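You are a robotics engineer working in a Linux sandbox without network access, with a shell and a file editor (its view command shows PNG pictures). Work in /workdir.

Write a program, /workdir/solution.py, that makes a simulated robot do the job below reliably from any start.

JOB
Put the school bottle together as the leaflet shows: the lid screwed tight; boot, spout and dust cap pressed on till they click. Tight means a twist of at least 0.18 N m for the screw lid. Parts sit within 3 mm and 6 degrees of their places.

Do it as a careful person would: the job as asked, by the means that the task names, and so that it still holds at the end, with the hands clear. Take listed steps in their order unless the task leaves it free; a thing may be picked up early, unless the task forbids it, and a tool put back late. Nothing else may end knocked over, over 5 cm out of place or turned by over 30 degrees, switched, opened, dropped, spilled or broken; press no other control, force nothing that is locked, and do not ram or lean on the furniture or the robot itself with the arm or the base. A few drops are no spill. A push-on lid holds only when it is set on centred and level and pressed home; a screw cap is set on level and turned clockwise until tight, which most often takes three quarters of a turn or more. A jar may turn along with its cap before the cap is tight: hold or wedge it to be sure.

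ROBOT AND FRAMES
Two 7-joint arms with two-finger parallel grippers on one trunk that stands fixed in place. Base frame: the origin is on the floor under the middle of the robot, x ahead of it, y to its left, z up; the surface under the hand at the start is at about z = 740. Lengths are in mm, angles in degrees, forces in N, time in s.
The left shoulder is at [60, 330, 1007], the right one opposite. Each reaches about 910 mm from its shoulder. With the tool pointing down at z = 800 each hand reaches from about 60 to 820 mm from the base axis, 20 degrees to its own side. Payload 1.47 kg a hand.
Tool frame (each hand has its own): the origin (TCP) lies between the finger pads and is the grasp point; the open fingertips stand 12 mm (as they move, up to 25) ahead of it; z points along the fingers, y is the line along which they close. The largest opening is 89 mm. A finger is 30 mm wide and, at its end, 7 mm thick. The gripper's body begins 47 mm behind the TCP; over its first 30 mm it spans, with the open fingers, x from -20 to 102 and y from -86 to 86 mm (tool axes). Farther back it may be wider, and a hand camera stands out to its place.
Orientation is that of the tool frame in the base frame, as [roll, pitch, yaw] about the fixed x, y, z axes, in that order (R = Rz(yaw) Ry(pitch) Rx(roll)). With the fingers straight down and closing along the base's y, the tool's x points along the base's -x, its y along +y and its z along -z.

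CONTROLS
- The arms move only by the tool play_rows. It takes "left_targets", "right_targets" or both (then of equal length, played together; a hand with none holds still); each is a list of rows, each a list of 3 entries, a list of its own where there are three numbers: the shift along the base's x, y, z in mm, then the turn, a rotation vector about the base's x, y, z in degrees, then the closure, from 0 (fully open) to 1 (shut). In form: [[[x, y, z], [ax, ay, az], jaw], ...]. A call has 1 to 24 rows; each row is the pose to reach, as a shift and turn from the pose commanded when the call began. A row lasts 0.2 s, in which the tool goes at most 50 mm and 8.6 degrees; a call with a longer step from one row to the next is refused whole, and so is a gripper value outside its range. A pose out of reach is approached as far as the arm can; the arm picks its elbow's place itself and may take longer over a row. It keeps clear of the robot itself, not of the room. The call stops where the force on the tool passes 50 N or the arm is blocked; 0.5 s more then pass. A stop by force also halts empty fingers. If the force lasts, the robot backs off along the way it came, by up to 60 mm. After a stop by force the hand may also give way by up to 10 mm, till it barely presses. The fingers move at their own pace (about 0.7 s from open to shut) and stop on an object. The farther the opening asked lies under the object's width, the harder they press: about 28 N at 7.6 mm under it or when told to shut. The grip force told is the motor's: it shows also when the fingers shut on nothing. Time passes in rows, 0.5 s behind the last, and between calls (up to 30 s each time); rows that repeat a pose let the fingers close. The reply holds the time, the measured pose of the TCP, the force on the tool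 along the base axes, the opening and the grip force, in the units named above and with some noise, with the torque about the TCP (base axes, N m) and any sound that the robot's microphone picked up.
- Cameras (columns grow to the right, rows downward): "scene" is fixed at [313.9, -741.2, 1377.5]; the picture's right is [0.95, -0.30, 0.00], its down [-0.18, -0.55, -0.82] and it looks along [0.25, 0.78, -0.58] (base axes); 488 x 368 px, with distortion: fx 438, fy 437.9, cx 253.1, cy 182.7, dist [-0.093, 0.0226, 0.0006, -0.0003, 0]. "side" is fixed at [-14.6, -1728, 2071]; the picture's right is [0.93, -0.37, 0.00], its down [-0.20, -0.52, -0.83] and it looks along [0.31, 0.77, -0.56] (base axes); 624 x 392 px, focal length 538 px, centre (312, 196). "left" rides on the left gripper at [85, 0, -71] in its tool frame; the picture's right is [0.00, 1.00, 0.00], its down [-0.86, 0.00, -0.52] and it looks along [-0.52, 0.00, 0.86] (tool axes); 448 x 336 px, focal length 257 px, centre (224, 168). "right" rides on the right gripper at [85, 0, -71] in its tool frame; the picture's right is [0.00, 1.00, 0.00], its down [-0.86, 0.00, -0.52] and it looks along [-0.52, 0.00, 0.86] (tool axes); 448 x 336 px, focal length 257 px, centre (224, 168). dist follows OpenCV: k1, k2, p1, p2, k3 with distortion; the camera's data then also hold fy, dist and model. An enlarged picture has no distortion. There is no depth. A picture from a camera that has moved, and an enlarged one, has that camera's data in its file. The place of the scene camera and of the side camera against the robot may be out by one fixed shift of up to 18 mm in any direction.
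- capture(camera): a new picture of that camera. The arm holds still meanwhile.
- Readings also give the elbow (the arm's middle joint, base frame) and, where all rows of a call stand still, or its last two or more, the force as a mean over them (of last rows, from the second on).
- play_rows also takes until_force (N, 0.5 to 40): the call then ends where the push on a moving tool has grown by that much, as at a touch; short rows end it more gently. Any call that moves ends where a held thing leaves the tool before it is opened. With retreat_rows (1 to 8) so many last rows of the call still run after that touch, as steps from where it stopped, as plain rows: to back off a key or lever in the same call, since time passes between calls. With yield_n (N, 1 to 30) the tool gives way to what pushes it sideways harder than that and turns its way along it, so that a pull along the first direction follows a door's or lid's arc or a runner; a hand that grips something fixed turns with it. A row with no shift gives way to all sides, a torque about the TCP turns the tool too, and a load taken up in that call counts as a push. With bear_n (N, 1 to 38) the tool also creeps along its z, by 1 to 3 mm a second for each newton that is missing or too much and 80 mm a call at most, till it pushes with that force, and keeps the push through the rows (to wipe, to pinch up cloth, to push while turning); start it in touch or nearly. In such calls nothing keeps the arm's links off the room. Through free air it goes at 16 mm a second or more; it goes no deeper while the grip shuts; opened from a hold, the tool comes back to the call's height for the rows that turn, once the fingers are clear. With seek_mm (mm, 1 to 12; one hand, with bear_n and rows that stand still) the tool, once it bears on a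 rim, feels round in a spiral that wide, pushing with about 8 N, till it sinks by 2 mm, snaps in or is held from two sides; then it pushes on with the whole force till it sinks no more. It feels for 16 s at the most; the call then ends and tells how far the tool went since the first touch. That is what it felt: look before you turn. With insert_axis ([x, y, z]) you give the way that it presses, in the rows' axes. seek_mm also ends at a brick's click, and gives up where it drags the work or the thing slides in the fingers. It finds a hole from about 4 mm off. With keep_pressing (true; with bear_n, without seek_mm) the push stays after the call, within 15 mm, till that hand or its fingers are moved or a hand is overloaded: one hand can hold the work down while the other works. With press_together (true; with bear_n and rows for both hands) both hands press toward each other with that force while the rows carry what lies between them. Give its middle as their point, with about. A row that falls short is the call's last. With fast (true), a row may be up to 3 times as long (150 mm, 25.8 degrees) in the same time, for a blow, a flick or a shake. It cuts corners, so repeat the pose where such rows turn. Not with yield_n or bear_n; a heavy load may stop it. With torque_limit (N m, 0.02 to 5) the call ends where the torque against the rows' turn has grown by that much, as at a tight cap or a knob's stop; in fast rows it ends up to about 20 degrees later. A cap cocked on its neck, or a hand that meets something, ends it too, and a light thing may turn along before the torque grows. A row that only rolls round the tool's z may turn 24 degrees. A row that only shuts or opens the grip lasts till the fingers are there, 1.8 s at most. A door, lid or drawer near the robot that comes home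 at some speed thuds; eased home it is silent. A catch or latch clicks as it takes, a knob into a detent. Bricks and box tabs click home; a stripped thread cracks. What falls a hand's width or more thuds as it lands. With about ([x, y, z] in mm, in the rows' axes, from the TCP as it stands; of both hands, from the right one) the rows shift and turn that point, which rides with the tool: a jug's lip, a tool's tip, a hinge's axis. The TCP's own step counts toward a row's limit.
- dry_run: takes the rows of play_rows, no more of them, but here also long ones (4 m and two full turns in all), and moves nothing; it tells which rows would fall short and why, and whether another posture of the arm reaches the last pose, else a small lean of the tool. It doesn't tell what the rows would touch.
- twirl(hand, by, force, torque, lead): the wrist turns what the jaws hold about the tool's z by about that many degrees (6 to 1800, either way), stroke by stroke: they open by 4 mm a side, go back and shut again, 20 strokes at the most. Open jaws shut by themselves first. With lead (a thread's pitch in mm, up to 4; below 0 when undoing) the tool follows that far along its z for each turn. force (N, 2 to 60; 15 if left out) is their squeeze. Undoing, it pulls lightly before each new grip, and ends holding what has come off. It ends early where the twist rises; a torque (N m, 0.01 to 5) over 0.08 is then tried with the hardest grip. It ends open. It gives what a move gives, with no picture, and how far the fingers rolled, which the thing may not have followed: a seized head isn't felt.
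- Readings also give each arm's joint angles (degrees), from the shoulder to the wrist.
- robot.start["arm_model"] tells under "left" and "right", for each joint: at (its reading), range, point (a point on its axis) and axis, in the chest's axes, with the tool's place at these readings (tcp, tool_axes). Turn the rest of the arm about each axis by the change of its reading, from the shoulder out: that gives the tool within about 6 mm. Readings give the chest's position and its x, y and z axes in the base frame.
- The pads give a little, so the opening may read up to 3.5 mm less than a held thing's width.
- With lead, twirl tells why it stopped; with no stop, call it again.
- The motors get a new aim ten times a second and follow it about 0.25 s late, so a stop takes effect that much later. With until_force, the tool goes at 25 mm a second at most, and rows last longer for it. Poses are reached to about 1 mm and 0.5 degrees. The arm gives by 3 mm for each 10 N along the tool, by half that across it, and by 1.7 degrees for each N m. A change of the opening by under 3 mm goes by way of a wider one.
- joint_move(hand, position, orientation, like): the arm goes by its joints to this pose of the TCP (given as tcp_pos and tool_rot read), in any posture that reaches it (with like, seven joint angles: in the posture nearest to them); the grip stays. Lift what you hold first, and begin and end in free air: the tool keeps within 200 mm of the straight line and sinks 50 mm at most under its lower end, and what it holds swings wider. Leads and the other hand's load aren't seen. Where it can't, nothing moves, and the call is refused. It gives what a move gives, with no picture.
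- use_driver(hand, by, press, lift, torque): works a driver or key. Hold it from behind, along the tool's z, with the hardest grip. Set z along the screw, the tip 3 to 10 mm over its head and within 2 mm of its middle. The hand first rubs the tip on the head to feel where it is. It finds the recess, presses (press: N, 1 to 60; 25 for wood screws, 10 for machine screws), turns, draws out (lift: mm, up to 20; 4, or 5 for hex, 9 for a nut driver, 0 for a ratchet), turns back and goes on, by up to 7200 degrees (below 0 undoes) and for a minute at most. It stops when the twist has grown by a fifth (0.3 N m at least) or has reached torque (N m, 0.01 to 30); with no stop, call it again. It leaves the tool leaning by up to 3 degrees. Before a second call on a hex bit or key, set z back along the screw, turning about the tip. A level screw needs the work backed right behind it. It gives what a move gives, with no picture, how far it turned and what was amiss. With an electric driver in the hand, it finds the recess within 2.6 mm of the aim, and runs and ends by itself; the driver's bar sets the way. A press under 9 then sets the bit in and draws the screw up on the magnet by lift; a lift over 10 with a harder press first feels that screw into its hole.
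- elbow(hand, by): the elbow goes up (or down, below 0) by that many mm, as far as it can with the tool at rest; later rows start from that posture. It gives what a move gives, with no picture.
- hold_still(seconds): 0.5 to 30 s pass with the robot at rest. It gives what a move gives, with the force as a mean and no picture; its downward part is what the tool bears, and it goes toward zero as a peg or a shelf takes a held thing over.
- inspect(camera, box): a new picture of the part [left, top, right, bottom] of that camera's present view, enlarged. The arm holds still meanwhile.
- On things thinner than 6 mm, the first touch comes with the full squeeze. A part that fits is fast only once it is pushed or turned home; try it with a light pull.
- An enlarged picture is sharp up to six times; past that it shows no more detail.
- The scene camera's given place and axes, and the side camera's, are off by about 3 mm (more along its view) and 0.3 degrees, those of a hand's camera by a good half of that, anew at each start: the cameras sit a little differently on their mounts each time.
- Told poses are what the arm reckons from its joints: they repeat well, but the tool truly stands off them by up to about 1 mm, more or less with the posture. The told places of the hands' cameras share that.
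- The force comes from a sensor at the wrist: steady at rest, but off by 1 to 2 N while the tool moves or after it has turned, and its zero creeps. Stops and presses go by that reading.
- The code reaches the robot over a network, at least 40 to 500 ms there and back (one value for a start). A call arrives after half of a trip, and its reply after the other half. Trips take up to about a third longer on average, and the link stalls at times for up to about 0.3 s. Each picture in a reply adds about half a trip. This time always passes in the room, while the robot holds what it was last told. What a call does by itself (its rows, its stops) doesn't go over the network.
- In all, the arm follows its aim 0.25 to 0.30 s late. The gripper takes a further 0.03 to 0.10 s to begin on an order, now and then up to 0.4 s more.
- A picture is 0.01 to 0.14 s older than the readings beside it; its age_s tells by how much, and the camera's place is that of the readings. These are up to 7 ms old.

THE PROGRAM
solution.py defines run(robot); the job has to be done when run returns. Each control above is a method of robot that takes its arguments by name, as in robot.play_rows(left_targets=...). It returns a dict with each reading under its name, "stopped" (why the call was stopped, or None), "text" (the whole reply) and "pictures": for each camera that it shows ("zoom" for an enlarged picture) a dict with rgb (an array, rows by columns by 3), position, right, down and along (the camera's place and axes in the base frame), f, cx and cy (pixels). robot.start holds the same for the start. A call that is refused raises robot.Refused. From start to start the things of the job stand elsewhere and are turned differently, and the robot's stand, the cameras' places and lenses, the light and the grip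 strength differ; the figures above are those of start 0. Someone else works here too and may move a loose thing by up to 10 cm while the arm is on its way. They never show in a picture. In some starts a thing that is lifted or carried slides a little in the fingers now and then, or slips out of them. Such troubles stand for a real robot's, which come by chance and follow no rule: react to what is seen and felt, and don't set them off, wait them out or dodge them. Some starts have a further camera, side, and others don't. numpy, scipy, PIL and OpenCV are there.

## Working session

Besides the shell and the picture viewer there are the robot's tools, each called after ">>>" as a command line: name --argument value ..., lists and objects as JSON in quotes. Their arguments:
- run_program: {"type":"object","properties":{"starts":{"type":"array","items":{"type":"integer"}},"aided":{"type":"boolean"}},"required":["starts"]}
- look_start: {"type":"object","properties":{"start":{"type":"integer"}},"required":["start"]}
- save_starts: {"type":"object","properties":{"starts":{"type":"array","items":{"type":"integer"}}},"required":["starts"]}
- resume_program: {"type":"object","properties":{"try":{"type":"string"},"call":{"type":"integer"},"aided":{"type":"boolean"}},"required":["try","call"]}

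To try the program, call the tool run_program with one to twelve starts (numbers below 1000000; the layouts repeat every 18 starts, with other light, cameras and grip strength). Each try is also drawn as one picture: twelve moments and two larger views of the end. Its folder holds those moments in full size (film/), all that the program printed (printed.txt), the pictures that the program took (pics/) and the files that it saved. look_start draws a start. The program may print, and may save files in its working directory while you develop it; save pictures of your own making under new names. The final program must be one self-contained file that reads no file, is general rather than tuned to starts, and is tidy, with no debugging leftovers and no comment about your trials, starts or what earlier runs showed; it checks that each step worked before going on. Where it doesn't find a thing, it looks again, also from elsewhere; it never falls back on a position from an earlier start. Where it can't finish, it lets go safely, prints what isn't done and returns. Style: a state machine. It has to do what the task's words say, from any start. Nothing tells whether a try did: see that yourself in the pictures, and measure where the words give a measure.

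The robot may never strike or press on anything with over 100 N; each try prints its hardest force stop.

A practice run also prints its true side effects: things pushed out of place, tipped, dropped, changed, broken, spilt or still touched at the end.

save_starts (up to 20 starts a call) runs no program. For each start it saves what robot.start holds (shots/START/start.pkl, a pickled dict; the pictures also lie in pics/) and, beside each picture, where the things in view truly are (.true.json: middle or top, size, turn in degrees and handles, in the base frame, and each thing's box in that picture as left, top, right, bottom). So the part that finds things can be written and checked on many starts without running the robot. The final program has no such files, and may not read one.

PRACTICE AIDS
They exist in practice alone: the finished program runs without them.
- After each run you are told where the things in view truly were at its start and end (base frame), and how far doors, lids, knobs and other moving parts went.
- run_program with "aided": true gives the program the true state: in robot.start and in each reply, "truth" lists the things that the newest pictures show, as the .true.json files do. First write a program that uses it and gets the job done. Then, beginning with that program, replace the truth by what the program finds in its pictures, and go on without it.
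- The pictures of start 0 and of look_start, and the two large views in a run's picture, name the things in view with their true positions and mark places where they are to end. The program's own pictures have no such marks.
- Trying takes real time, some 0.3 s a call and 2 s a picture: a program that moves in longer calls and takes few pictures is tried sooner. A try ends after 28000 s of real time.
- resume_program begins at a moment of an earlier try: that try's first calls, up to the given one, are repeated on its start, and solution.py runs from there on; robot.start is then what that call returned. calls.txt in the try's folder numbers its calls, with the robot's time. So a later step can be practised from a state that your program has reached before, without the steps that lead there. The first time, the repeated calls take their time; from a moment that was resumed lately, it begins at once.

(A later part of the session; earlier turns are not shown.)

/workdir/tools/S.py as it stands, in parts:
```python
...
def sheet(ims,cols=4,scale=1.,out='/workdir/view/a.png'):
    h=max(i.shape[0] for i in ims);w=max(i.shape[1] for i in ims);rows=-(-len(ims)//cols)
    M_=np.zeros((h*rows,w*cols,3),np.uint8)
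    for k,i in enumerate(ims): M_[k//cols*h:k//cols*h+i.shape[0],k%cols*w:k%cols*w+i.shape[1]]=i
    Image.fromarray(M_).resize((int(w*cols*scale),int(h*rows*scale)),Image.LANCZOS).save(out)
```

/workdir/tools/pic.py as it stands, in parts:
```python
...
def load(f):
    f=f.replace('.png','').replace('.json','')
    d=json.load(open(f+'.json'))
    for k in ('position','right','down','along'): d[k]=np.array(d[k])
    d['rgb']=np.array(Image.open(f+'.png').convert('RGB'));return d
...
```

>>> run_program --starts '[36,37,38,39,40,41,42,43,44,45,46,47]' --aided true

```text
start 36: the program ran to its end; ended at 43 s after 28 calls; force stops 0; side effects: none; picture: runs/013_start36/film.png
truly, at the start (base frame, mm): bottle boot middle [509.0, -117.0, 753.0], turned 25.0 degrees; carry ring middle [499.0, -258.0, 762.0], turned -168.0 degrees; drinking straw middle [706.0, -287.0, 753.0], turned 151.0 degrees; sealing ring middle [586.0, -240.0, 760.0], turned 102.0 degrees; school bottle middle [470.0, 7.0, 813.0], turned 119.0 degrees; screw lid middle [651.0, -23.0, 761.0], turned 154.0 degrees; drinking spout middle [733.0, 138.0, 755.0], turned 54.0 degrees; dust cap middle [593.0, 103.0, 764.0], turned -29.0 degrees; drying stand middle [582.0, -241.0, 770.0], turned -78.0 degrees
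truly, at the end (base frame, mm): bottle boot middle [509.0, -117.0, 753.0], turned 25.0 degrees; carry ring middle [499.0, -258.0, 762.0], turned -168.0 degrees; drinking straw middle [706.0, -287.0, 753.0], turned 151.0 degrees; sealing ring middle [586.0, -240.0, 760.0], turned 102.0 degrees; school bottle middle [470.0, 7.0, 813.0], turned 119.0 degrees; screw lid middle [651.0, -23.0, 761.0], turned 154.0 degrees; drinking spout middle [733.0, 138.0, 755.0], turned 54.0 degrees; dust cap middle [593.0, 103.0, 764.0], turned -29.0 degrees; drying stand middle [582.0, -241.0, 770.0], turned -78.0 degrees
 13.4 [ 518.8  279.7 1100.3] [-179.8, 0.0, 90.2] w 88.8 g 0.0 F [ 0.4  0.2 -0.9] T [-0.04  0.04 -0.01] [] []
 19.8 [ 520.2  109.7 1099.7] [-179.9, 0.0, -90.5] w 88.8 g 0.1 F [ 0.   0.4 -0.9] T [-0.09  0.   -0.01] [] []
-343 is not a number from 0 to 336
 32.2 [ 521.2 -280.3 1100.7] [179.8, -0.2, -90.2] w 88.8 g 0.1 F [-0.4 -0.6 -0.3] T [ 0.07 -0.06  0.  ] [] []
 38.6 [ 519.8 -109.8 1099.2] [-179.9, 0.2, 90.4] w 88.8 g 0.1 F [ 0.2 -0.7 -1. ] T [0.08 0.04 0.01] [] []
-136 is not a number from 0 to 336

start 37: the program ran to its end; ended at 44 s after 28 calls; force stops 0; side effects: none; picture: runs/013_start37/film.png
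truly, at the start (base frame, mm): bottle boot middle [642.0, 37.0, 753.0], turned 27.0 degrees; carry ring middle [538.0, -63.0, 762.0], turned 164.0 degrees; drinking straw middle [414.0, -16.0, 753.0], turned 170.0 degrees; sealing ring middle [624.0, -87.0, 760.0], turned 74.0 degrees; school bottle middle [607.0, 144.0, 813.0], turned 6.0 degrees; screw lid middle [499.0, 142.0, 761.0], turned -14.0 degrees; drinking spout middle [385.0, 245.0, 755.0], turned 141.0 degrees; dust cap middle [545.0, 258.0, 764.0], turned -87.0 degrees; drying stand middle [619.0, -86.0, 770.0], turned -106.0 degrees; plait tassel middle [723.0, 422.0, 754.0], turned -90.0 degrees; moon ornament middle [716.0, 500.0, 750.0], turned -90.0 degrees; jewellery tray middle [763.0, 455.0, 745.0], turned -90.0 degrees; large head jewel middle [803.0, 415.0, 750.0], turned -90.0 degrees
truly, at the end (base frame, mm): bottle boot middle [642.0, 37.0, 753.0], turned 27.0 degrees; carry ring middle [538.0, -63.0, 762.0], turned 164.0 degrees; drinking straw middle [414.0, -16.0, 753.0], turned 170.0 degrees; sealing ring middle [624.0, -87.0, 760.0], turned 74.0 degrees; school bottle middle [607.0, 144.0, 813.0], turned 6.0 degrees; screw lid middle [499.0, 142.0, 761.0], turned -14.0 degrees; drinking spout middle [385.0, 245.0, 755.0], turned 141.0 degrees; dust cap middle [545.0, 258.0, 764.0], turned -87.0 degrees
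 12.3 [ 520.5  281.  1100.1] [-179.7, 0.0, 90.0] w 88.8 g 0.1 F [ 0.2  0.  -0.3] T [0.01 0.03 0.  ] [] []
 19.1 [ 519.4  109.6 1100.2] [-179.8, 0.2, -89.9] w 88.8 g 0.1 F [ 0.2  0.3 -0.3] T [-0.03  0.02  0.  ] [] []
 31.6 [ 521.  -280.  1101.2] [179.9, 0.2, -90.0] w 88.8 g 0.0 F [ 0.1  3.2 -1.2] T [-0.5   0.05 -0.02] [] []
 38.5 [ 520.2 -110.  1100.1] [-180.0, 0.0, 89.8] w 88.8 g 0.1 F [-0.1  3.4 -1.1] T [-0.51  0.01 -0.02] [] []
-322 is not a number from 0 to 336
-126 is not a number from 0 to 336

start 38: the program ran to its end; ended at 39 s after 28 calls; force stops 0; side effects: none; picture: runs/013_start38/film.png
truly, at the start (base frame, mm): bottle boot middle [490.0, 66.0, 753.0], turned -67.0 degrees; carry ring middle [400.0, -262.0, 762.0], turned 169.0 degrees; drinking straw middle [706.0, 0.0, 753.0], turned 22.0 degrees; sealing ring middle [487.0, -280.0, 760.0], turned 79.0 degrees; school bottle middle [444.0, -108.0, 813.0], turned 134.0 degrees; screw lid middle [600.0, 28.0, 761.0], turned 132.0 degrees; drinking spout middle [743.0, 108.0, 755.0], turned 179.0 degrees; dust cap middle [612.0, -113.0, 764.0], turned -155.0 degrees; drying stand middle [483.0, -279.0, 770.0], turned -101.0 degrees
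truly, at the end (base frame, mm): bottle boot middle [490.0, 66.0, 753.0], turned -67.0 degrees; carry ring middle [400.0, -262.0, 762.0], turned 169.0 degrees; drinking straw middle [706.0, 0.0, 753.0], turned 22.0 degrees; sealing ring middle [487.0, -280.0, 760.0], turned 79.0 degrees; school bottle middle [444.0, -108.0, 813.0], turned 134.0 degrees; screw lid middle [600.0, 28.0, 761.0], turned 132.0 degrees; drinking spout middle [743.0, 108.0, 755.0], turned 179.0 degrees; dust cap middle [612.0, -113.0, 764.0], turned -155.0 degrees; drying stand middle [483.0, -279.0, 770.0], turned -101.0 degrees
 12.0 [ 520.   279.6 1100.4] [180.0, 0.2, 90.0] w 88.7 g 0.0 F [-1.  -0.8  0.4] T [ 0.13 -0.15  0.  ] [] []
 17.8 [ 520.1  109.6 1099.6] [-180.0, 0.0, -90.3] w 88.7 g 0.1 F [-0.4 -0.7  0.3] T [ 0.11 -0.06  0.  ] [] []
-69 is not a number from 0 to 336
 29.5 [ 520.1 -280.3 1100.3] [-179.9, -0.2, -90.2] w 88.7 g 0.0 F [ 0.3  0.3 -0.2] T [-0.03  0.05  0.  ] [] []
 35.4 [ 520.7 -109.1 1099.1] [180.0, 0.2, 90.4] w 88.7 g 0.0 F [ 0.4  0.1 -0.9] T [ 0.    0.06 -0.01] [] []
-95 is not a number from 0 to 336

start 39: the program ran to its end; ended at 42 s after 28 calls; force stops 0; side effects: none; picture: runs/013_start39/film.png
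truly, at the start (base frame, mm): bottle boot middle [488.0, 103.0, 753.0], turned -91.0 degrees; carry ring middle [489.0, -260.0, 762.0], turned -180.0 degrees; drinking straw middle [481.0, -351.0, 753.0], turned -81.0 degrees; sealing ring middle [578.0, -260.0, 760.0], turned 90.0 degrees; school bottle middle [606.0, -63.0, 813.0], turned 45.0 degrees; screw lid middle [585.0, 34.0, 761.0], turned 174.0 degrees; drinking spout middle [470.0, -110.0, 755.0], turned 7.0 degrees; dust cap middle [555.0, -148.0, 764.0], turned 178.0 degrees; drying stand middle [573.0, -260.0, 770.0], turned -90.0 degrees; plait tassel middle [723.0, 272.0, 754.0], turned -90.0 degrees; moon ornament middle [716.0, 350.0, 750.0], turned -90.0 degrees
truly, at the end (base frame, mm): bottle boot middle [488.0, 103.0, 753.0], turned -91.0 degrees; carry ring middle [489.0, -260.0, 762.0], turned -180.0 degrees; drinking straw middle [481.0, -351.0, 753.0], turned -81.0 degrees; sealing ring middle [578.0, -260.0, 760.0], turned 90.0 degrees; school bottle middle [606.0, -63.0, 813.0], turned 45.0 degrees; screw lid middle [585.0, 34.0, 761.0], turned 174.0 degrees; drinking spout middle [470.0, -110.0, 755.0], turned 7.0 degrees; dust cap middle [555.0, -148.0, 764.0], turned 178.0 degrees; drying stand middle [573.0, -260.0, 770.0], turned -90.0 degrees
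 12.2 [ 520.4  280.2 1099.9] [-180.0, 0.0, 90.1] w 88.8 g 0.0 F [-0.1  0.1  0.2] T [-0.01  0.   -0.01] [] []
 18.5 [ 519.7  109.2 1100.2] [-180.0, 0.1, -90.0] w 88.8 g 0.0 F [0.2 0.1 0.2] T [0.   0.04 0.  ] [] []
-99 is not a number from 0 to 336
-541 is not a number from 0 to 336
-10 is not a number from 0 to 336
 30.5 [ 520.3 -280.1 1100.2] [179.9, -0.1, -90.0] w 88.8 g 0.1 F [0.6 0.1 0.6] T [-0.01  0.09  0.01] [] []
 36.9 [ 519.5 -109.8 1099.8] [-179.9, -0.1, 90.0] w 88.8 g 0.1 F [0.7 0.3 1.2] T [-0.03  0.1   0.01] [] []

start 40: the program ran to its end; ended at 40 s after 28 calls; force stops 0; side effects: none; picture: runs/013_start40/film.png
truly, at the start (base frame, mm): bottle boot middle [472.0, -43.0, 753.0], turned 139.0 degrees; carry ring middle [407.0, -211.0, 762.0], turned -171.0 degrees; drinking straw middle [696.0, -98.0, 753.0], turned 158.0 degrees; sealing ring middle [495.0, -197.0, 760.0], turned 99.0 degrees; school bottle middle [752.0, -250.0, 813.0], turned -86.0 degrees; screw lid middle [638.0, 123.0, 761.0], turned -106.0 degrees; drinking spout middle [605.0, 8.0, 755.0], turned -143.0 degrees; dust cap middle [572.0, -66.0, 764.0], turned 174.0 degrees; drying stand middle [490.0, -197.0, 770.0], turned -81.0 degrees; plait tassel middle [723.0, 322.0, 754.0], turned -90.0 degrees
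truly, at the end (base frame, mm): bottle boot middle [472.0, -43.0, 753.0], turned 139.0 degrees; carry ring middle [407.0, -211.0, 762.0], turned -171.0 degrees; drinking straw middle [696.0, -98.0, 753.0], turned 158.0 degrees; sealing ring middle [495.0, -197.0, 760.0], turned 99.0 degrees; school bottle middle [752.0, -250.0, 813.0], turned -86.0 degrees; screw lid middle [638.0, 123.0, 761.0], turned -106.0 degrees; drinking spout middle [605.0, 8.0, 755.0], turned -143.0 degrees; dust cap middle [572.0, -66.0, 764.0], turned 174.0 degrees; drying stand middle [490.0, -197.0, 770.0], turned -81.0 degrees
 13.7 [ 519.3  280.9 1101.1] [180.0, 0.0, 90.3] w 89.0 g 0.1 F [0.2 0.2 0.3] T [-0.03  0.01  0.  ] [] []
 19.4 [ 520.1  108.8 1100.1] [-179.9, 0.2, -90.6] w 89.0 g 0.1 F [-0.4  0.4 -0.1] T [-0.06 -0.07  0.01] [] []
-32 is not a number from 0 to 336
-360 is not a number from 0 to 336
 31.6 [ 519.4 -280.6 1100.2] [179.8, 0.2, -89.9] w 89.0 g 0.1 F [-0.9 -1.   0.1] T [ 0.04 -0.07  0.06] [] []
 37.3 [ 520.2 -110.2 1100.4] [-180.0, 0.1, 90.0] w 89.0 g 0.1 F [-1.  -1.1  0.1] T [ 0.07 -0.08  0.06] [] []

start 41: the program ran to its end; ended at 49 s after 28 calls; force stops 0; side effects: none; picture: runs/013_start41/film.png
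truly, at the start (base frame, mm): bottle boot middle [346.0, -198.0, 753.0], turned 107.0 degrees; carry ring middle [452.0, -179.0, 762.0], turned -180.0 degrees; drinking straw middle [339.0, -47.0, 751.0], turned 62.0 degrees; sealing ring middle [541.0, -178.0, 760.0], turned 90.0 degrees; school bottle middle [567.0, 170.0, 813.0], turned 177.0 degrees; screw lid middle [338.0, 63.0, 761.0], turned -39.0 degrees; drinking spout middle [587.0, -41.0, 755.0], turned -49.0 degrees; dust cap middle [413.0, 175.0, 764.0], turned -66.0 degrees; drying stand middle [536.0, -178.0, 770.0], turned -90.0 degrees; clear cover middle [638.0, -635.0, 793.0], turned -90.0 degrees; bottle leaflet middle [823.0, -12.0, 873.0], turned -87.0 degrees; plait tassel middle [673.0, 372.0, 754.0], turned -90.0 degrees
truly, at the end (base frame, mm): bottle boot middle [346.0, -198.0, 753.0], turned 107.0 degrees; carry ring middle [452.0, -179.0, 762.0], turned -180.0 degrees; drinking straw middle [339.0, -47.0, 751.0], turned 62.0 degrees; sealing ring middle [541.0, -178.0, 760.0], turned 90.0 degrees; school bottle middle [567.0, 170.0, 813.0], turned 177.0 degrees; screw lid middle [338.0, 63.0, 761.0], turned -39.0 degrees; drinking spout middle [587.0, -41.0, 755.0], turned -49.0 degrees; dust cap middle [413.0, 175.0, 764.0], turned -66.0 degrees; drying stand middle [536.0, -178.0, 770.0], turned -90.0 degrees
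 14.9 [ 519.2  280.5 1098.7] [179.9, -0.3, 90.0] w 89.0 g 0.0 F [-0.2 -0.7  0.4] T [ 0.11 -0.04  0.03] [] []
 22.1 [ 519.3  109.5 1100.2] [-180.0, 0.1, -90.2] w 89.0 g 0.1 F [-0.2 -0.4  0.1] T [ 0.06 -0.05  0.03] [] []
-22 is not a number from 0 to 336
 35.7 [ 520.2 -279.6 1100.3] [179.9, 0.1, -90.2] w 89.0 g 0.1 F [ 0.4 -1.  -0.4] T [0.12 0.05 0.02] [] []
 43.1 [ 519.6 -109.6 1100.4] [-179.9, 0.2, 90.4] w 89.0 g 0.0 F [ 0.  -1.1 -0.5] T [0.17 0.   0.01] [] []
-174 is not a number from 0 to 336

start 42: the program ran to its end; ended at 41 s after 27 calls; force stops 0; side effects: none; picture: runs/013_start42/film.png
truly, at the start (base frame, mm): bottle boot middle [439.0, 237.0, 753.0], turned 26.0 degrees; carry ring middle [450.0, -145.0, 762.0], turned -175.0 degrees; drinking straw middle [634.0, -118.0, 753.0], turned -130.0 degrees; sealing ring middle [539.0, -136.0, 760.0], turned 95.0 degrees; school bottle middle [433.0, 4.0, 813.0], turned 104.0 degrees; screw lid middle [718.0, 15.0, 761.0], turned 169.0 degrees; drinking spout middle [617.0, 116.0, 755.0], turned 74.0 degrees; dust cap middle [554.0, 87.0, 764.0], turned 176.0 degrees; drying stand middle [534.0, -137.0, 770.0], turned -85.0 degrees; plait tassel middle [723.0, 422.0, 754.0], turned -90.0 degrees; moon ornament middle [716.0, 500.0, 750.0], turned -90.0 degrees
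truly, at the end (base frame, mm): bottle boot middle [439.0, 237.0, 753.0], turned 26.0 degrees; carry ring middle [450.0, -145.0, 762.0], turned -175.0 degrees; drinking straw middle [634.0, -118.0, 753.0], turned -130.0 degrees; sealing ring middle [539.0, -136.0, 760.0], turned 95.0 degrees; school bottle middle [433.0, 4.0, 813.0], turned 104.0 degrees; screw lid middle [718.0, 15.0, 761.0], turned 169.0 degrees; drinking spout middle [617.0, 116.0, 755.0], turned 74.0 degrees; dust cap middle [554.0, 87.0, 764.0], turned 176.0 degrees
 8.0 [ 520.5  279.4 1101.1] [179.9, 0.0, 89.8] w 88.9 g 0.1 F [ 0.5 -0.5  0. ] T [0.09 0.06 0.  ] [] []
 14.9 [ 519.9  110.5 1099.4] [179.9, 0.1, -89.9] w 88.9 g 0.0 F [-0.1 -0.3  0.2] T [0.04 0.   0.  ] [] []
-59 is not a number from 0 to 336
 28.6 [ 519.2 -280.9 1099.5] [179.7, 0.0, -90.3] w 88.9 g 0.0 F [-0.5 -0.4  0. ] T [ 0.01 -0.14  0.06] [] []
 35.6 [ 520.  -109.1 1099.2] [179.9, 0.1, 90.5] w 88.9 g 0.1 F [-0.2 -0.1 -0.3] T [-0.06 -0.1   0.06] [] []
-105 is not a number from 0 to 336

start 43: the program ran to its end; ended at 37 s after 27 calls; force stops 0; side effects: none; picture: runs/013_start43/film.png
truly, at the start (base frame, mm): bottle boot middle [491.0, 42.0, 753.0], turned 83.0 degrees; carry ring middle [435.0, -106.0, 762.0], turned 174.0 degrees; drinking straw middle [608.0, 34.0, 753.0], turned -144.0 degrees; sealing ring middle [523.0, -116.0, 760.0], turned 84.0 degrees; school bottle middle [670.0, 237.0, 813.0], turned 154.0 degrees; screw lid middle [682.0, -73.0, 761.0], turned -71.0 degrees; drinking spout middle [531.0, 197.0, 755.0], turned 2.0 degrees; dust cap middle [361.0, 51.0, 764.0], turned -52.0 degrees; drying stand middle [518.0, -115.0, 770.0], turned -96.0 degrees; plait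 tassel middle [673.0, 422.0, 754.0], turned -90.0 degrees; moon ornament middle [666.0, 500.0, 750.0], turned -90.0 degrees; jewellery tray middle [713.0, 455.0, 745.0], turned -90.0 degrees; large head jewel middle [753.0, 415.0, 750.0], turned -90.0 degrees; bottle leaflet middle [866.0, 19.0, 873.0], turned -93.0 degrees
truly, at the end (base frame, mm): bottle boot middle [491.0, 42.0, 753.0], turned 83.0 degrees; carry ring middle [435.0, -106.0, 762.0], turned 174.0 degrees; drinking straw middle [608.0, 34.0, 753.0], turned -144.0 degrees; sealing ring middle [523.0, -116.0, 760.0], turned 84.0 degrees; school bottle middle [670.0, 237.0, 813.0], turned 154.0 degrees; screw lid middle [682.0, -73.0, 761.0], turned -71.0 degrees; drinking spout middle [531.0, 197.0, 755.0], turned 2.0 degrees; dust cap middle [361.0, 51.0, 764.0], turned -52.0 degrees; heat knob middle [488.0, -660.0, 749.0], turned -40.0 degrees
 7.2 [ 521.1  279.8 1099.4] [-179.9, -0.2, 90.0] w 88.8 g 0.0 F [0.6 0.2 0.1] T [-0.03  0.06 -0.01] [] []
 13.8 [ 519.5  109.5 1100.3] [-179.8, 0.1, -90.1] w 88.8 g 0.0 F [ 0.   0.  -0.2] T [-0.02  0.   -0.01] [] []
 25.9 [ 520.9 -279.4 1100. ] [179.9, -0.1, -90.1] w 88.8 g 0.0 F [-2.1  0.4  2. ] T [-0.04 -0.31  0.02] [] []
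 32.4 [ 520.3 -110.1 1100.5] [179.8, 0.1, 90.1] w 88.8 g 0.0 F [-1.8  0.5  2. ] T [-0.07 -0.27  0.01] [] []
-229 is not a number from 0 to 336
-329 is not a number from 0 to 336

start 44: the program ran to its end; ended at 39 s after 28 calls; force stops 0; side effects: none; picture: runs/013_start44/film.png
truly, at the start (base frame, mm): bottle boot middle [478.0, 146.0, 753.0], turned -139.0 degrees; carry ring middle [474.0, -141.0, 762.0], turned -166.0 degrees; drinking straw middle [628.0, -153.0, 763.0], turned 50.0 degrees; sealing ring middle [560.0, -119.0, 760.0], turned 105.0 degrees; school bottle middle [494.0, -4.0, 813.0], turned -87.0 degrees; screw lid middle [586.0, 87.0, 761.0], turned 155.0 degrees; drinking spout middle [360.0, 3.0, 755.0], turned -51.0 degrees; dust cap middle [671.0, 53.0, 764.0], turned 119.0 degrees; drying stand middle [555.0, -120.0, 770.0], turned -76.0 degrees; plait tassel middle [673.0, 422.0, 754.0], turned -90.0 degrees; moon ornament middle [666.0, 500.0, 750.0], turned -90.0 degrees; jewellery tray middle [713.0, 455.0, 745.0], turned -90.0 degrees; large head jewel middle [753.0, 415.0, 750.0], turned -90.0 degrees
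truly, at the end (base frame, mm): bottle boot middle [478.0, 146.0, 753.0], turned -139.0 degrees; carry ring middle [474.0, -141.0, 762.0], turned -166.0 degrees; drinking straw middle [628.0, -153.0, 763.0], turned 50.0 degrees; sealing ring middle [560.0, -119.0, 760.0], turned 105.0 degrees; school bottle middle [494.0, -4.0, 813.0], turned -87.0 degrees; screw lid middle [586.0, 87.0, 761.0], turned 155.0 degrees; drinking spout middle [360.0, 3.0, 755.0], turned -51.0 degrees; dust cap middle [671.0, 53.0, 764.0], turned 119.0 degrees; heat knob middle [488.0, -660.0, 749.0], turned -40.0 degrees
 13.2 [ 519.2  280.4 1100.2] [-179.7, 0.0, 90.0] w 88.8 g 0.0 F [-1.7  0.5  0.1] T [-0.07 -0.25  0.01] [] []
 19.1 [ 520.2  109.1 1100.1] [-179.5, 0.2, -90.2] w 88.8 g 0.0 F [-1.2  0.5 -0.1] T [-0.08 -0.19  0.01] [] []
-105 is not a number from 0 to 336
 30.6 [ 520.5 -279.9 1100.8] [179.8, 0.0, -90.0] w 88.8 g 0.1 F [0.5 0.6 0.3] T [-0.04  0.06  0.05] [] []
 36.4 [ 519.4 -109.7 1099.3] [179.9, 0.2, 90.4] w 88.8 g 0.0 F [0.7 0.5 0.2] T [-0.01  0.09  0.05] [] []

start 45: the program ran to its end; ended at 40 s after 28 calls; force stops 0; side effects: none; picture: runs/013_start45/film.png
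truly, at the start (base frame, mm): bottle boot middle [626.0, -70.0, 753.0], turned 135.0 degrees; carry ring middle [486.0, -201.0, 762.0], turned 180.0 degrees; drinking straw middle [419.0, -270.0, 753.0], turned 65.0 degrees; sealing ring middle [575.0, -201.0, 760.0], turned 90.0 degrees; school bottle middle [513.0, -94.0, 813.0], turned -152.0 degrees; screw lid middle [430.0, -40.0, 761.0], turned -2.0 degrees; drinking spout middle [480.0, 50.0, 755.0], turned -135.0 degrees; dust cap middle [483.0, 128.0, 764.0], turned -43.0 degrees; drying stand middle [570.0, -201.0, 770.0], turned -90.0 degrees; plait tassel middle [673.0, 322.0, 754.0], turned -90.0 degrees; bottle leaflet middle [852.0, -58.0, 873.0], turned -90.0 degrees
truly, at the end (base frame, mm): bottle boot middle [626.0, -70.0, 753.0], turned 135.0 degrees; carry ring middle [486.0, -201.0, 762.0], turned 180.0 degrees; drinking straw middle [419.0, -270.0, 753.0], turned 65.0 degrees; sealing ring middle [575.0, -201.0, 760.0], turned 90.0 degrees; school bottle middle [513.0, -94.0, 813.0], turned -152.0 degrees; screw lid middle [430.0, -40.0, 761.0], turned -2.0 degrees; drinking spout middle [480.0, 50.0, 755.0], turned -135.0 degrees; dust cap middle [483.0, 128.0, 764.0], turned -43.0 degrees
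 13.4 [ 519.8  279.5 1099.7] [-180.0, -0.1, 90.1] w 88.8 g 0.2 F [ 0.7  0.4 -1.2] T [-0.04  0.18 -0.04] [] []
 19.1 [ 519.5  109.8 1100.2] [-179.9, 0.0, -90.4] w 88.8 g 0.2 F [ 0.7  0.3 -1. ] T [-0.03  0.19 -0.05] [] []
-309 is not a number from 0 to 336
-49 is not a number from 0 to 336
 30.4 [ 521.4 -280.  1100.1] [179.7, 0.2, -90.2] w 88.8 g 0.0 F [ 1.6 -1.3  0.5] T [ 0.26  0.14 -0.05] [] []
 36.2 [ 519.5 -109.2 1100.8] [179.8, 0.3, 90.2] w 88.8 g 0.1 F [ 1.5 -0.6  0.7] T [ 0.17  0.12 -0.06] [] []
-32 is not a number from 0 to 336

start 46: the program ran to its end; ended at 39 s after 28 calls; force stops 0; side effects: none; picture: runs/013_start46/film.png
truly, at the start (base frame, mm): bottle boot middle [551.0, 87.0, 753.0], turned 147.0 degrees; carry ring middle [423.0, -40.0, 762.0], turned -175.0 degrees; drinking straw middle [689.0, -118.0, 753.0], turned 41.0 degrees; sealing ring middle [512.0, -32.0, 760.0], turned 95.0 degrees; school bottle middle [693.0, 69.0, 813.0], turned 131.0 degrees; screw lid middle [707.0, 202.0, 761.0], turned -133.0 degrees; drinking spout middle [496.0, 163.0, 755.0], turned 81.0 degrees; dust cap middle [408.0, 93.0, 764.0], turned 32.0 degrees; clear cover middle [688.0, -535.0, 793.0], turned -90.0 degrees; drying stand middle [507.0, -33.0, 770.0], turned -85.0 degrees; heat knob middle [538.0, -610.0, 749.0], turned -40.0 degrees
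truly, at the end (base frame, mm): bottle boot middle [551.0, 87.0, 753.0], turned 147.0 degrees; carry ring middle [423.0, -40.0, 762.0], turned -175.0 degrees; drinking straw middle [689.0, -118.0, 753.0], turned 41.0 degrees; sealing ring middle [512.0, -32.0, 760.0], turned 95.0 degrees; school bottle middle [693.0, 69.0, 813.0], turned 131.0 degrees; screw lid middle [707.0, 202.0, 761.0], turned -133.0 degrees; drinking spout middle [496.0, 163.0, 755.0], turned 81.0 degrees; dust cap middle [408.0, 93.0, 764.0], turned 32.0 degrees; heat knob middle [538.0, -610.0, 749.0], turned -40.0 degrees
 12.2 [ 520.4  279.6 1099.6] [-179.9, 0.0, 90.0] w 88.7 g 0.1 F [ 3.5  2.2 -1.7] T [-0.34  0.52  0.01] [] []
 17.9 [ 519.7  109.4 1100. ] [-179.9, 0.3, -90.3] w 88.7 g 0.1 F [ 4.   2.3 -1.1] T [-0.35  0.6   0.01] [] []
-58 is not a number from 0 to 336
 29.4 [ 520.6 -280.3 1100.7] [179.9, 0.1, -90.0] w 88.7 g 0.2 F [-0.6 -0.5  0.9] T [ 0.05 -0.13 -0.06] [] []
 35.1 [ 519.8 -109.8 1099.8] [179.9, 0.4, 89.8] w 88.7 g 0.0 F [-0.5 -0.6  1.2] T [ 0.07 -0.11 -0.06] [] []
-177 is not a number from 0 to 336
-20 is not a number from 0 to 336

start 47: the program ran to its end; ended at 42 s after 28 calls; force stops 0; side effects: none; picture: runs/013_start47/film.png
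truly, at the start (base frame, mm): bottle boot middle [522.0, 64.0, 753.0], turned 153.0 degrees; carry ring middle [507.0, -174.0, 762.0], turned 172.0 degrees; drinking straw middle [394.0, -126.0, 753.0], turned 16.0 degrees; sealing ring middle [595.0, -186.0, 760.0], turned 82.0 degrees; school bottle middle [643.0, -45.0, 813.0], turned 102.0 degrees; screw lid middle [431.0, 48.0, 761.0], turned -16.0 degrees; drinking spout middle [470.0, 191.0, 755.0], turned -177.0 degrees; dust cap middle [615.0, 156.0, 764.0], turned 10.0 degrees; drying stand middle [590.0, -185.0, 770.0], turned -98.0 degrees
truly, at the end (base frame, mm): bottle boot middle [522.0, 64.0, 753.0], turned 153.0 degrees; carry ring middle [507.0, -174.0, 762.0], turned 172.0 degrees; drinking straw middle [394.0, -126.0, 753.0], turned 16.0 degrees; sealing ring middle [595.0, -186.0, 760.0], turned 82.0 degrees; school bottle middle [643.0, -45.0, 813.0], turned 102.0 degrees; screw lid middle [431.0, 48.0, 761.0], turned -16.0 degrees; drinking spout middle [470.0, 191.0, 755.0], turned -177.0 degrees; dust cap middle [615.0, 156.0, 764.0], turned 10.0 degrees
 13.7 [ 520.6  281.3 1100.1] [-179.9, 0.0, 90.0] w 88.7 g 0.0 F [ 2.5 -0.1  0.1] T [0.01 0.36 0.01] [] []
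 19.9 [ 520.2  109.7 1099.8] [180.0, 0.1, -90.2] w 88.7 g 0.1 F [ 2.5 -0.5  0. ] T [0.07 0.37 0.  ] [] []
-68 is not a number from 0 to 336
 31.8 [ 520.1 -279.9 1099.8] [179.8, 0.0, -90.1] w 88.7 g 0.0 F [0.8 0.2 0.2] T [0.03 0.21 0.05] [] []
 37.9 [ 520.1 -109.8 1100.3] [179.9, 0.0, 90.0] w 88.7 g 0.1 F [ 1.2 -0.1  0.4] T [0.08 0.28 0.05] [] []
-217 is not a number from 0 to 336
```

```bash
cd /workdir && cd tools && python3 - <<'EOF'
from S import *
ims=[]
for s in (36,39,40,41):
    T,D=pickle.load(open(f'/workdir/runs/013_start{s}/survey.pkl','rb'))
    ims+=[d[3]['rgb'] for d in D if d[0]=='wide']
sheet(ims,4,.9)
EOF
```

```text
(no output)
```

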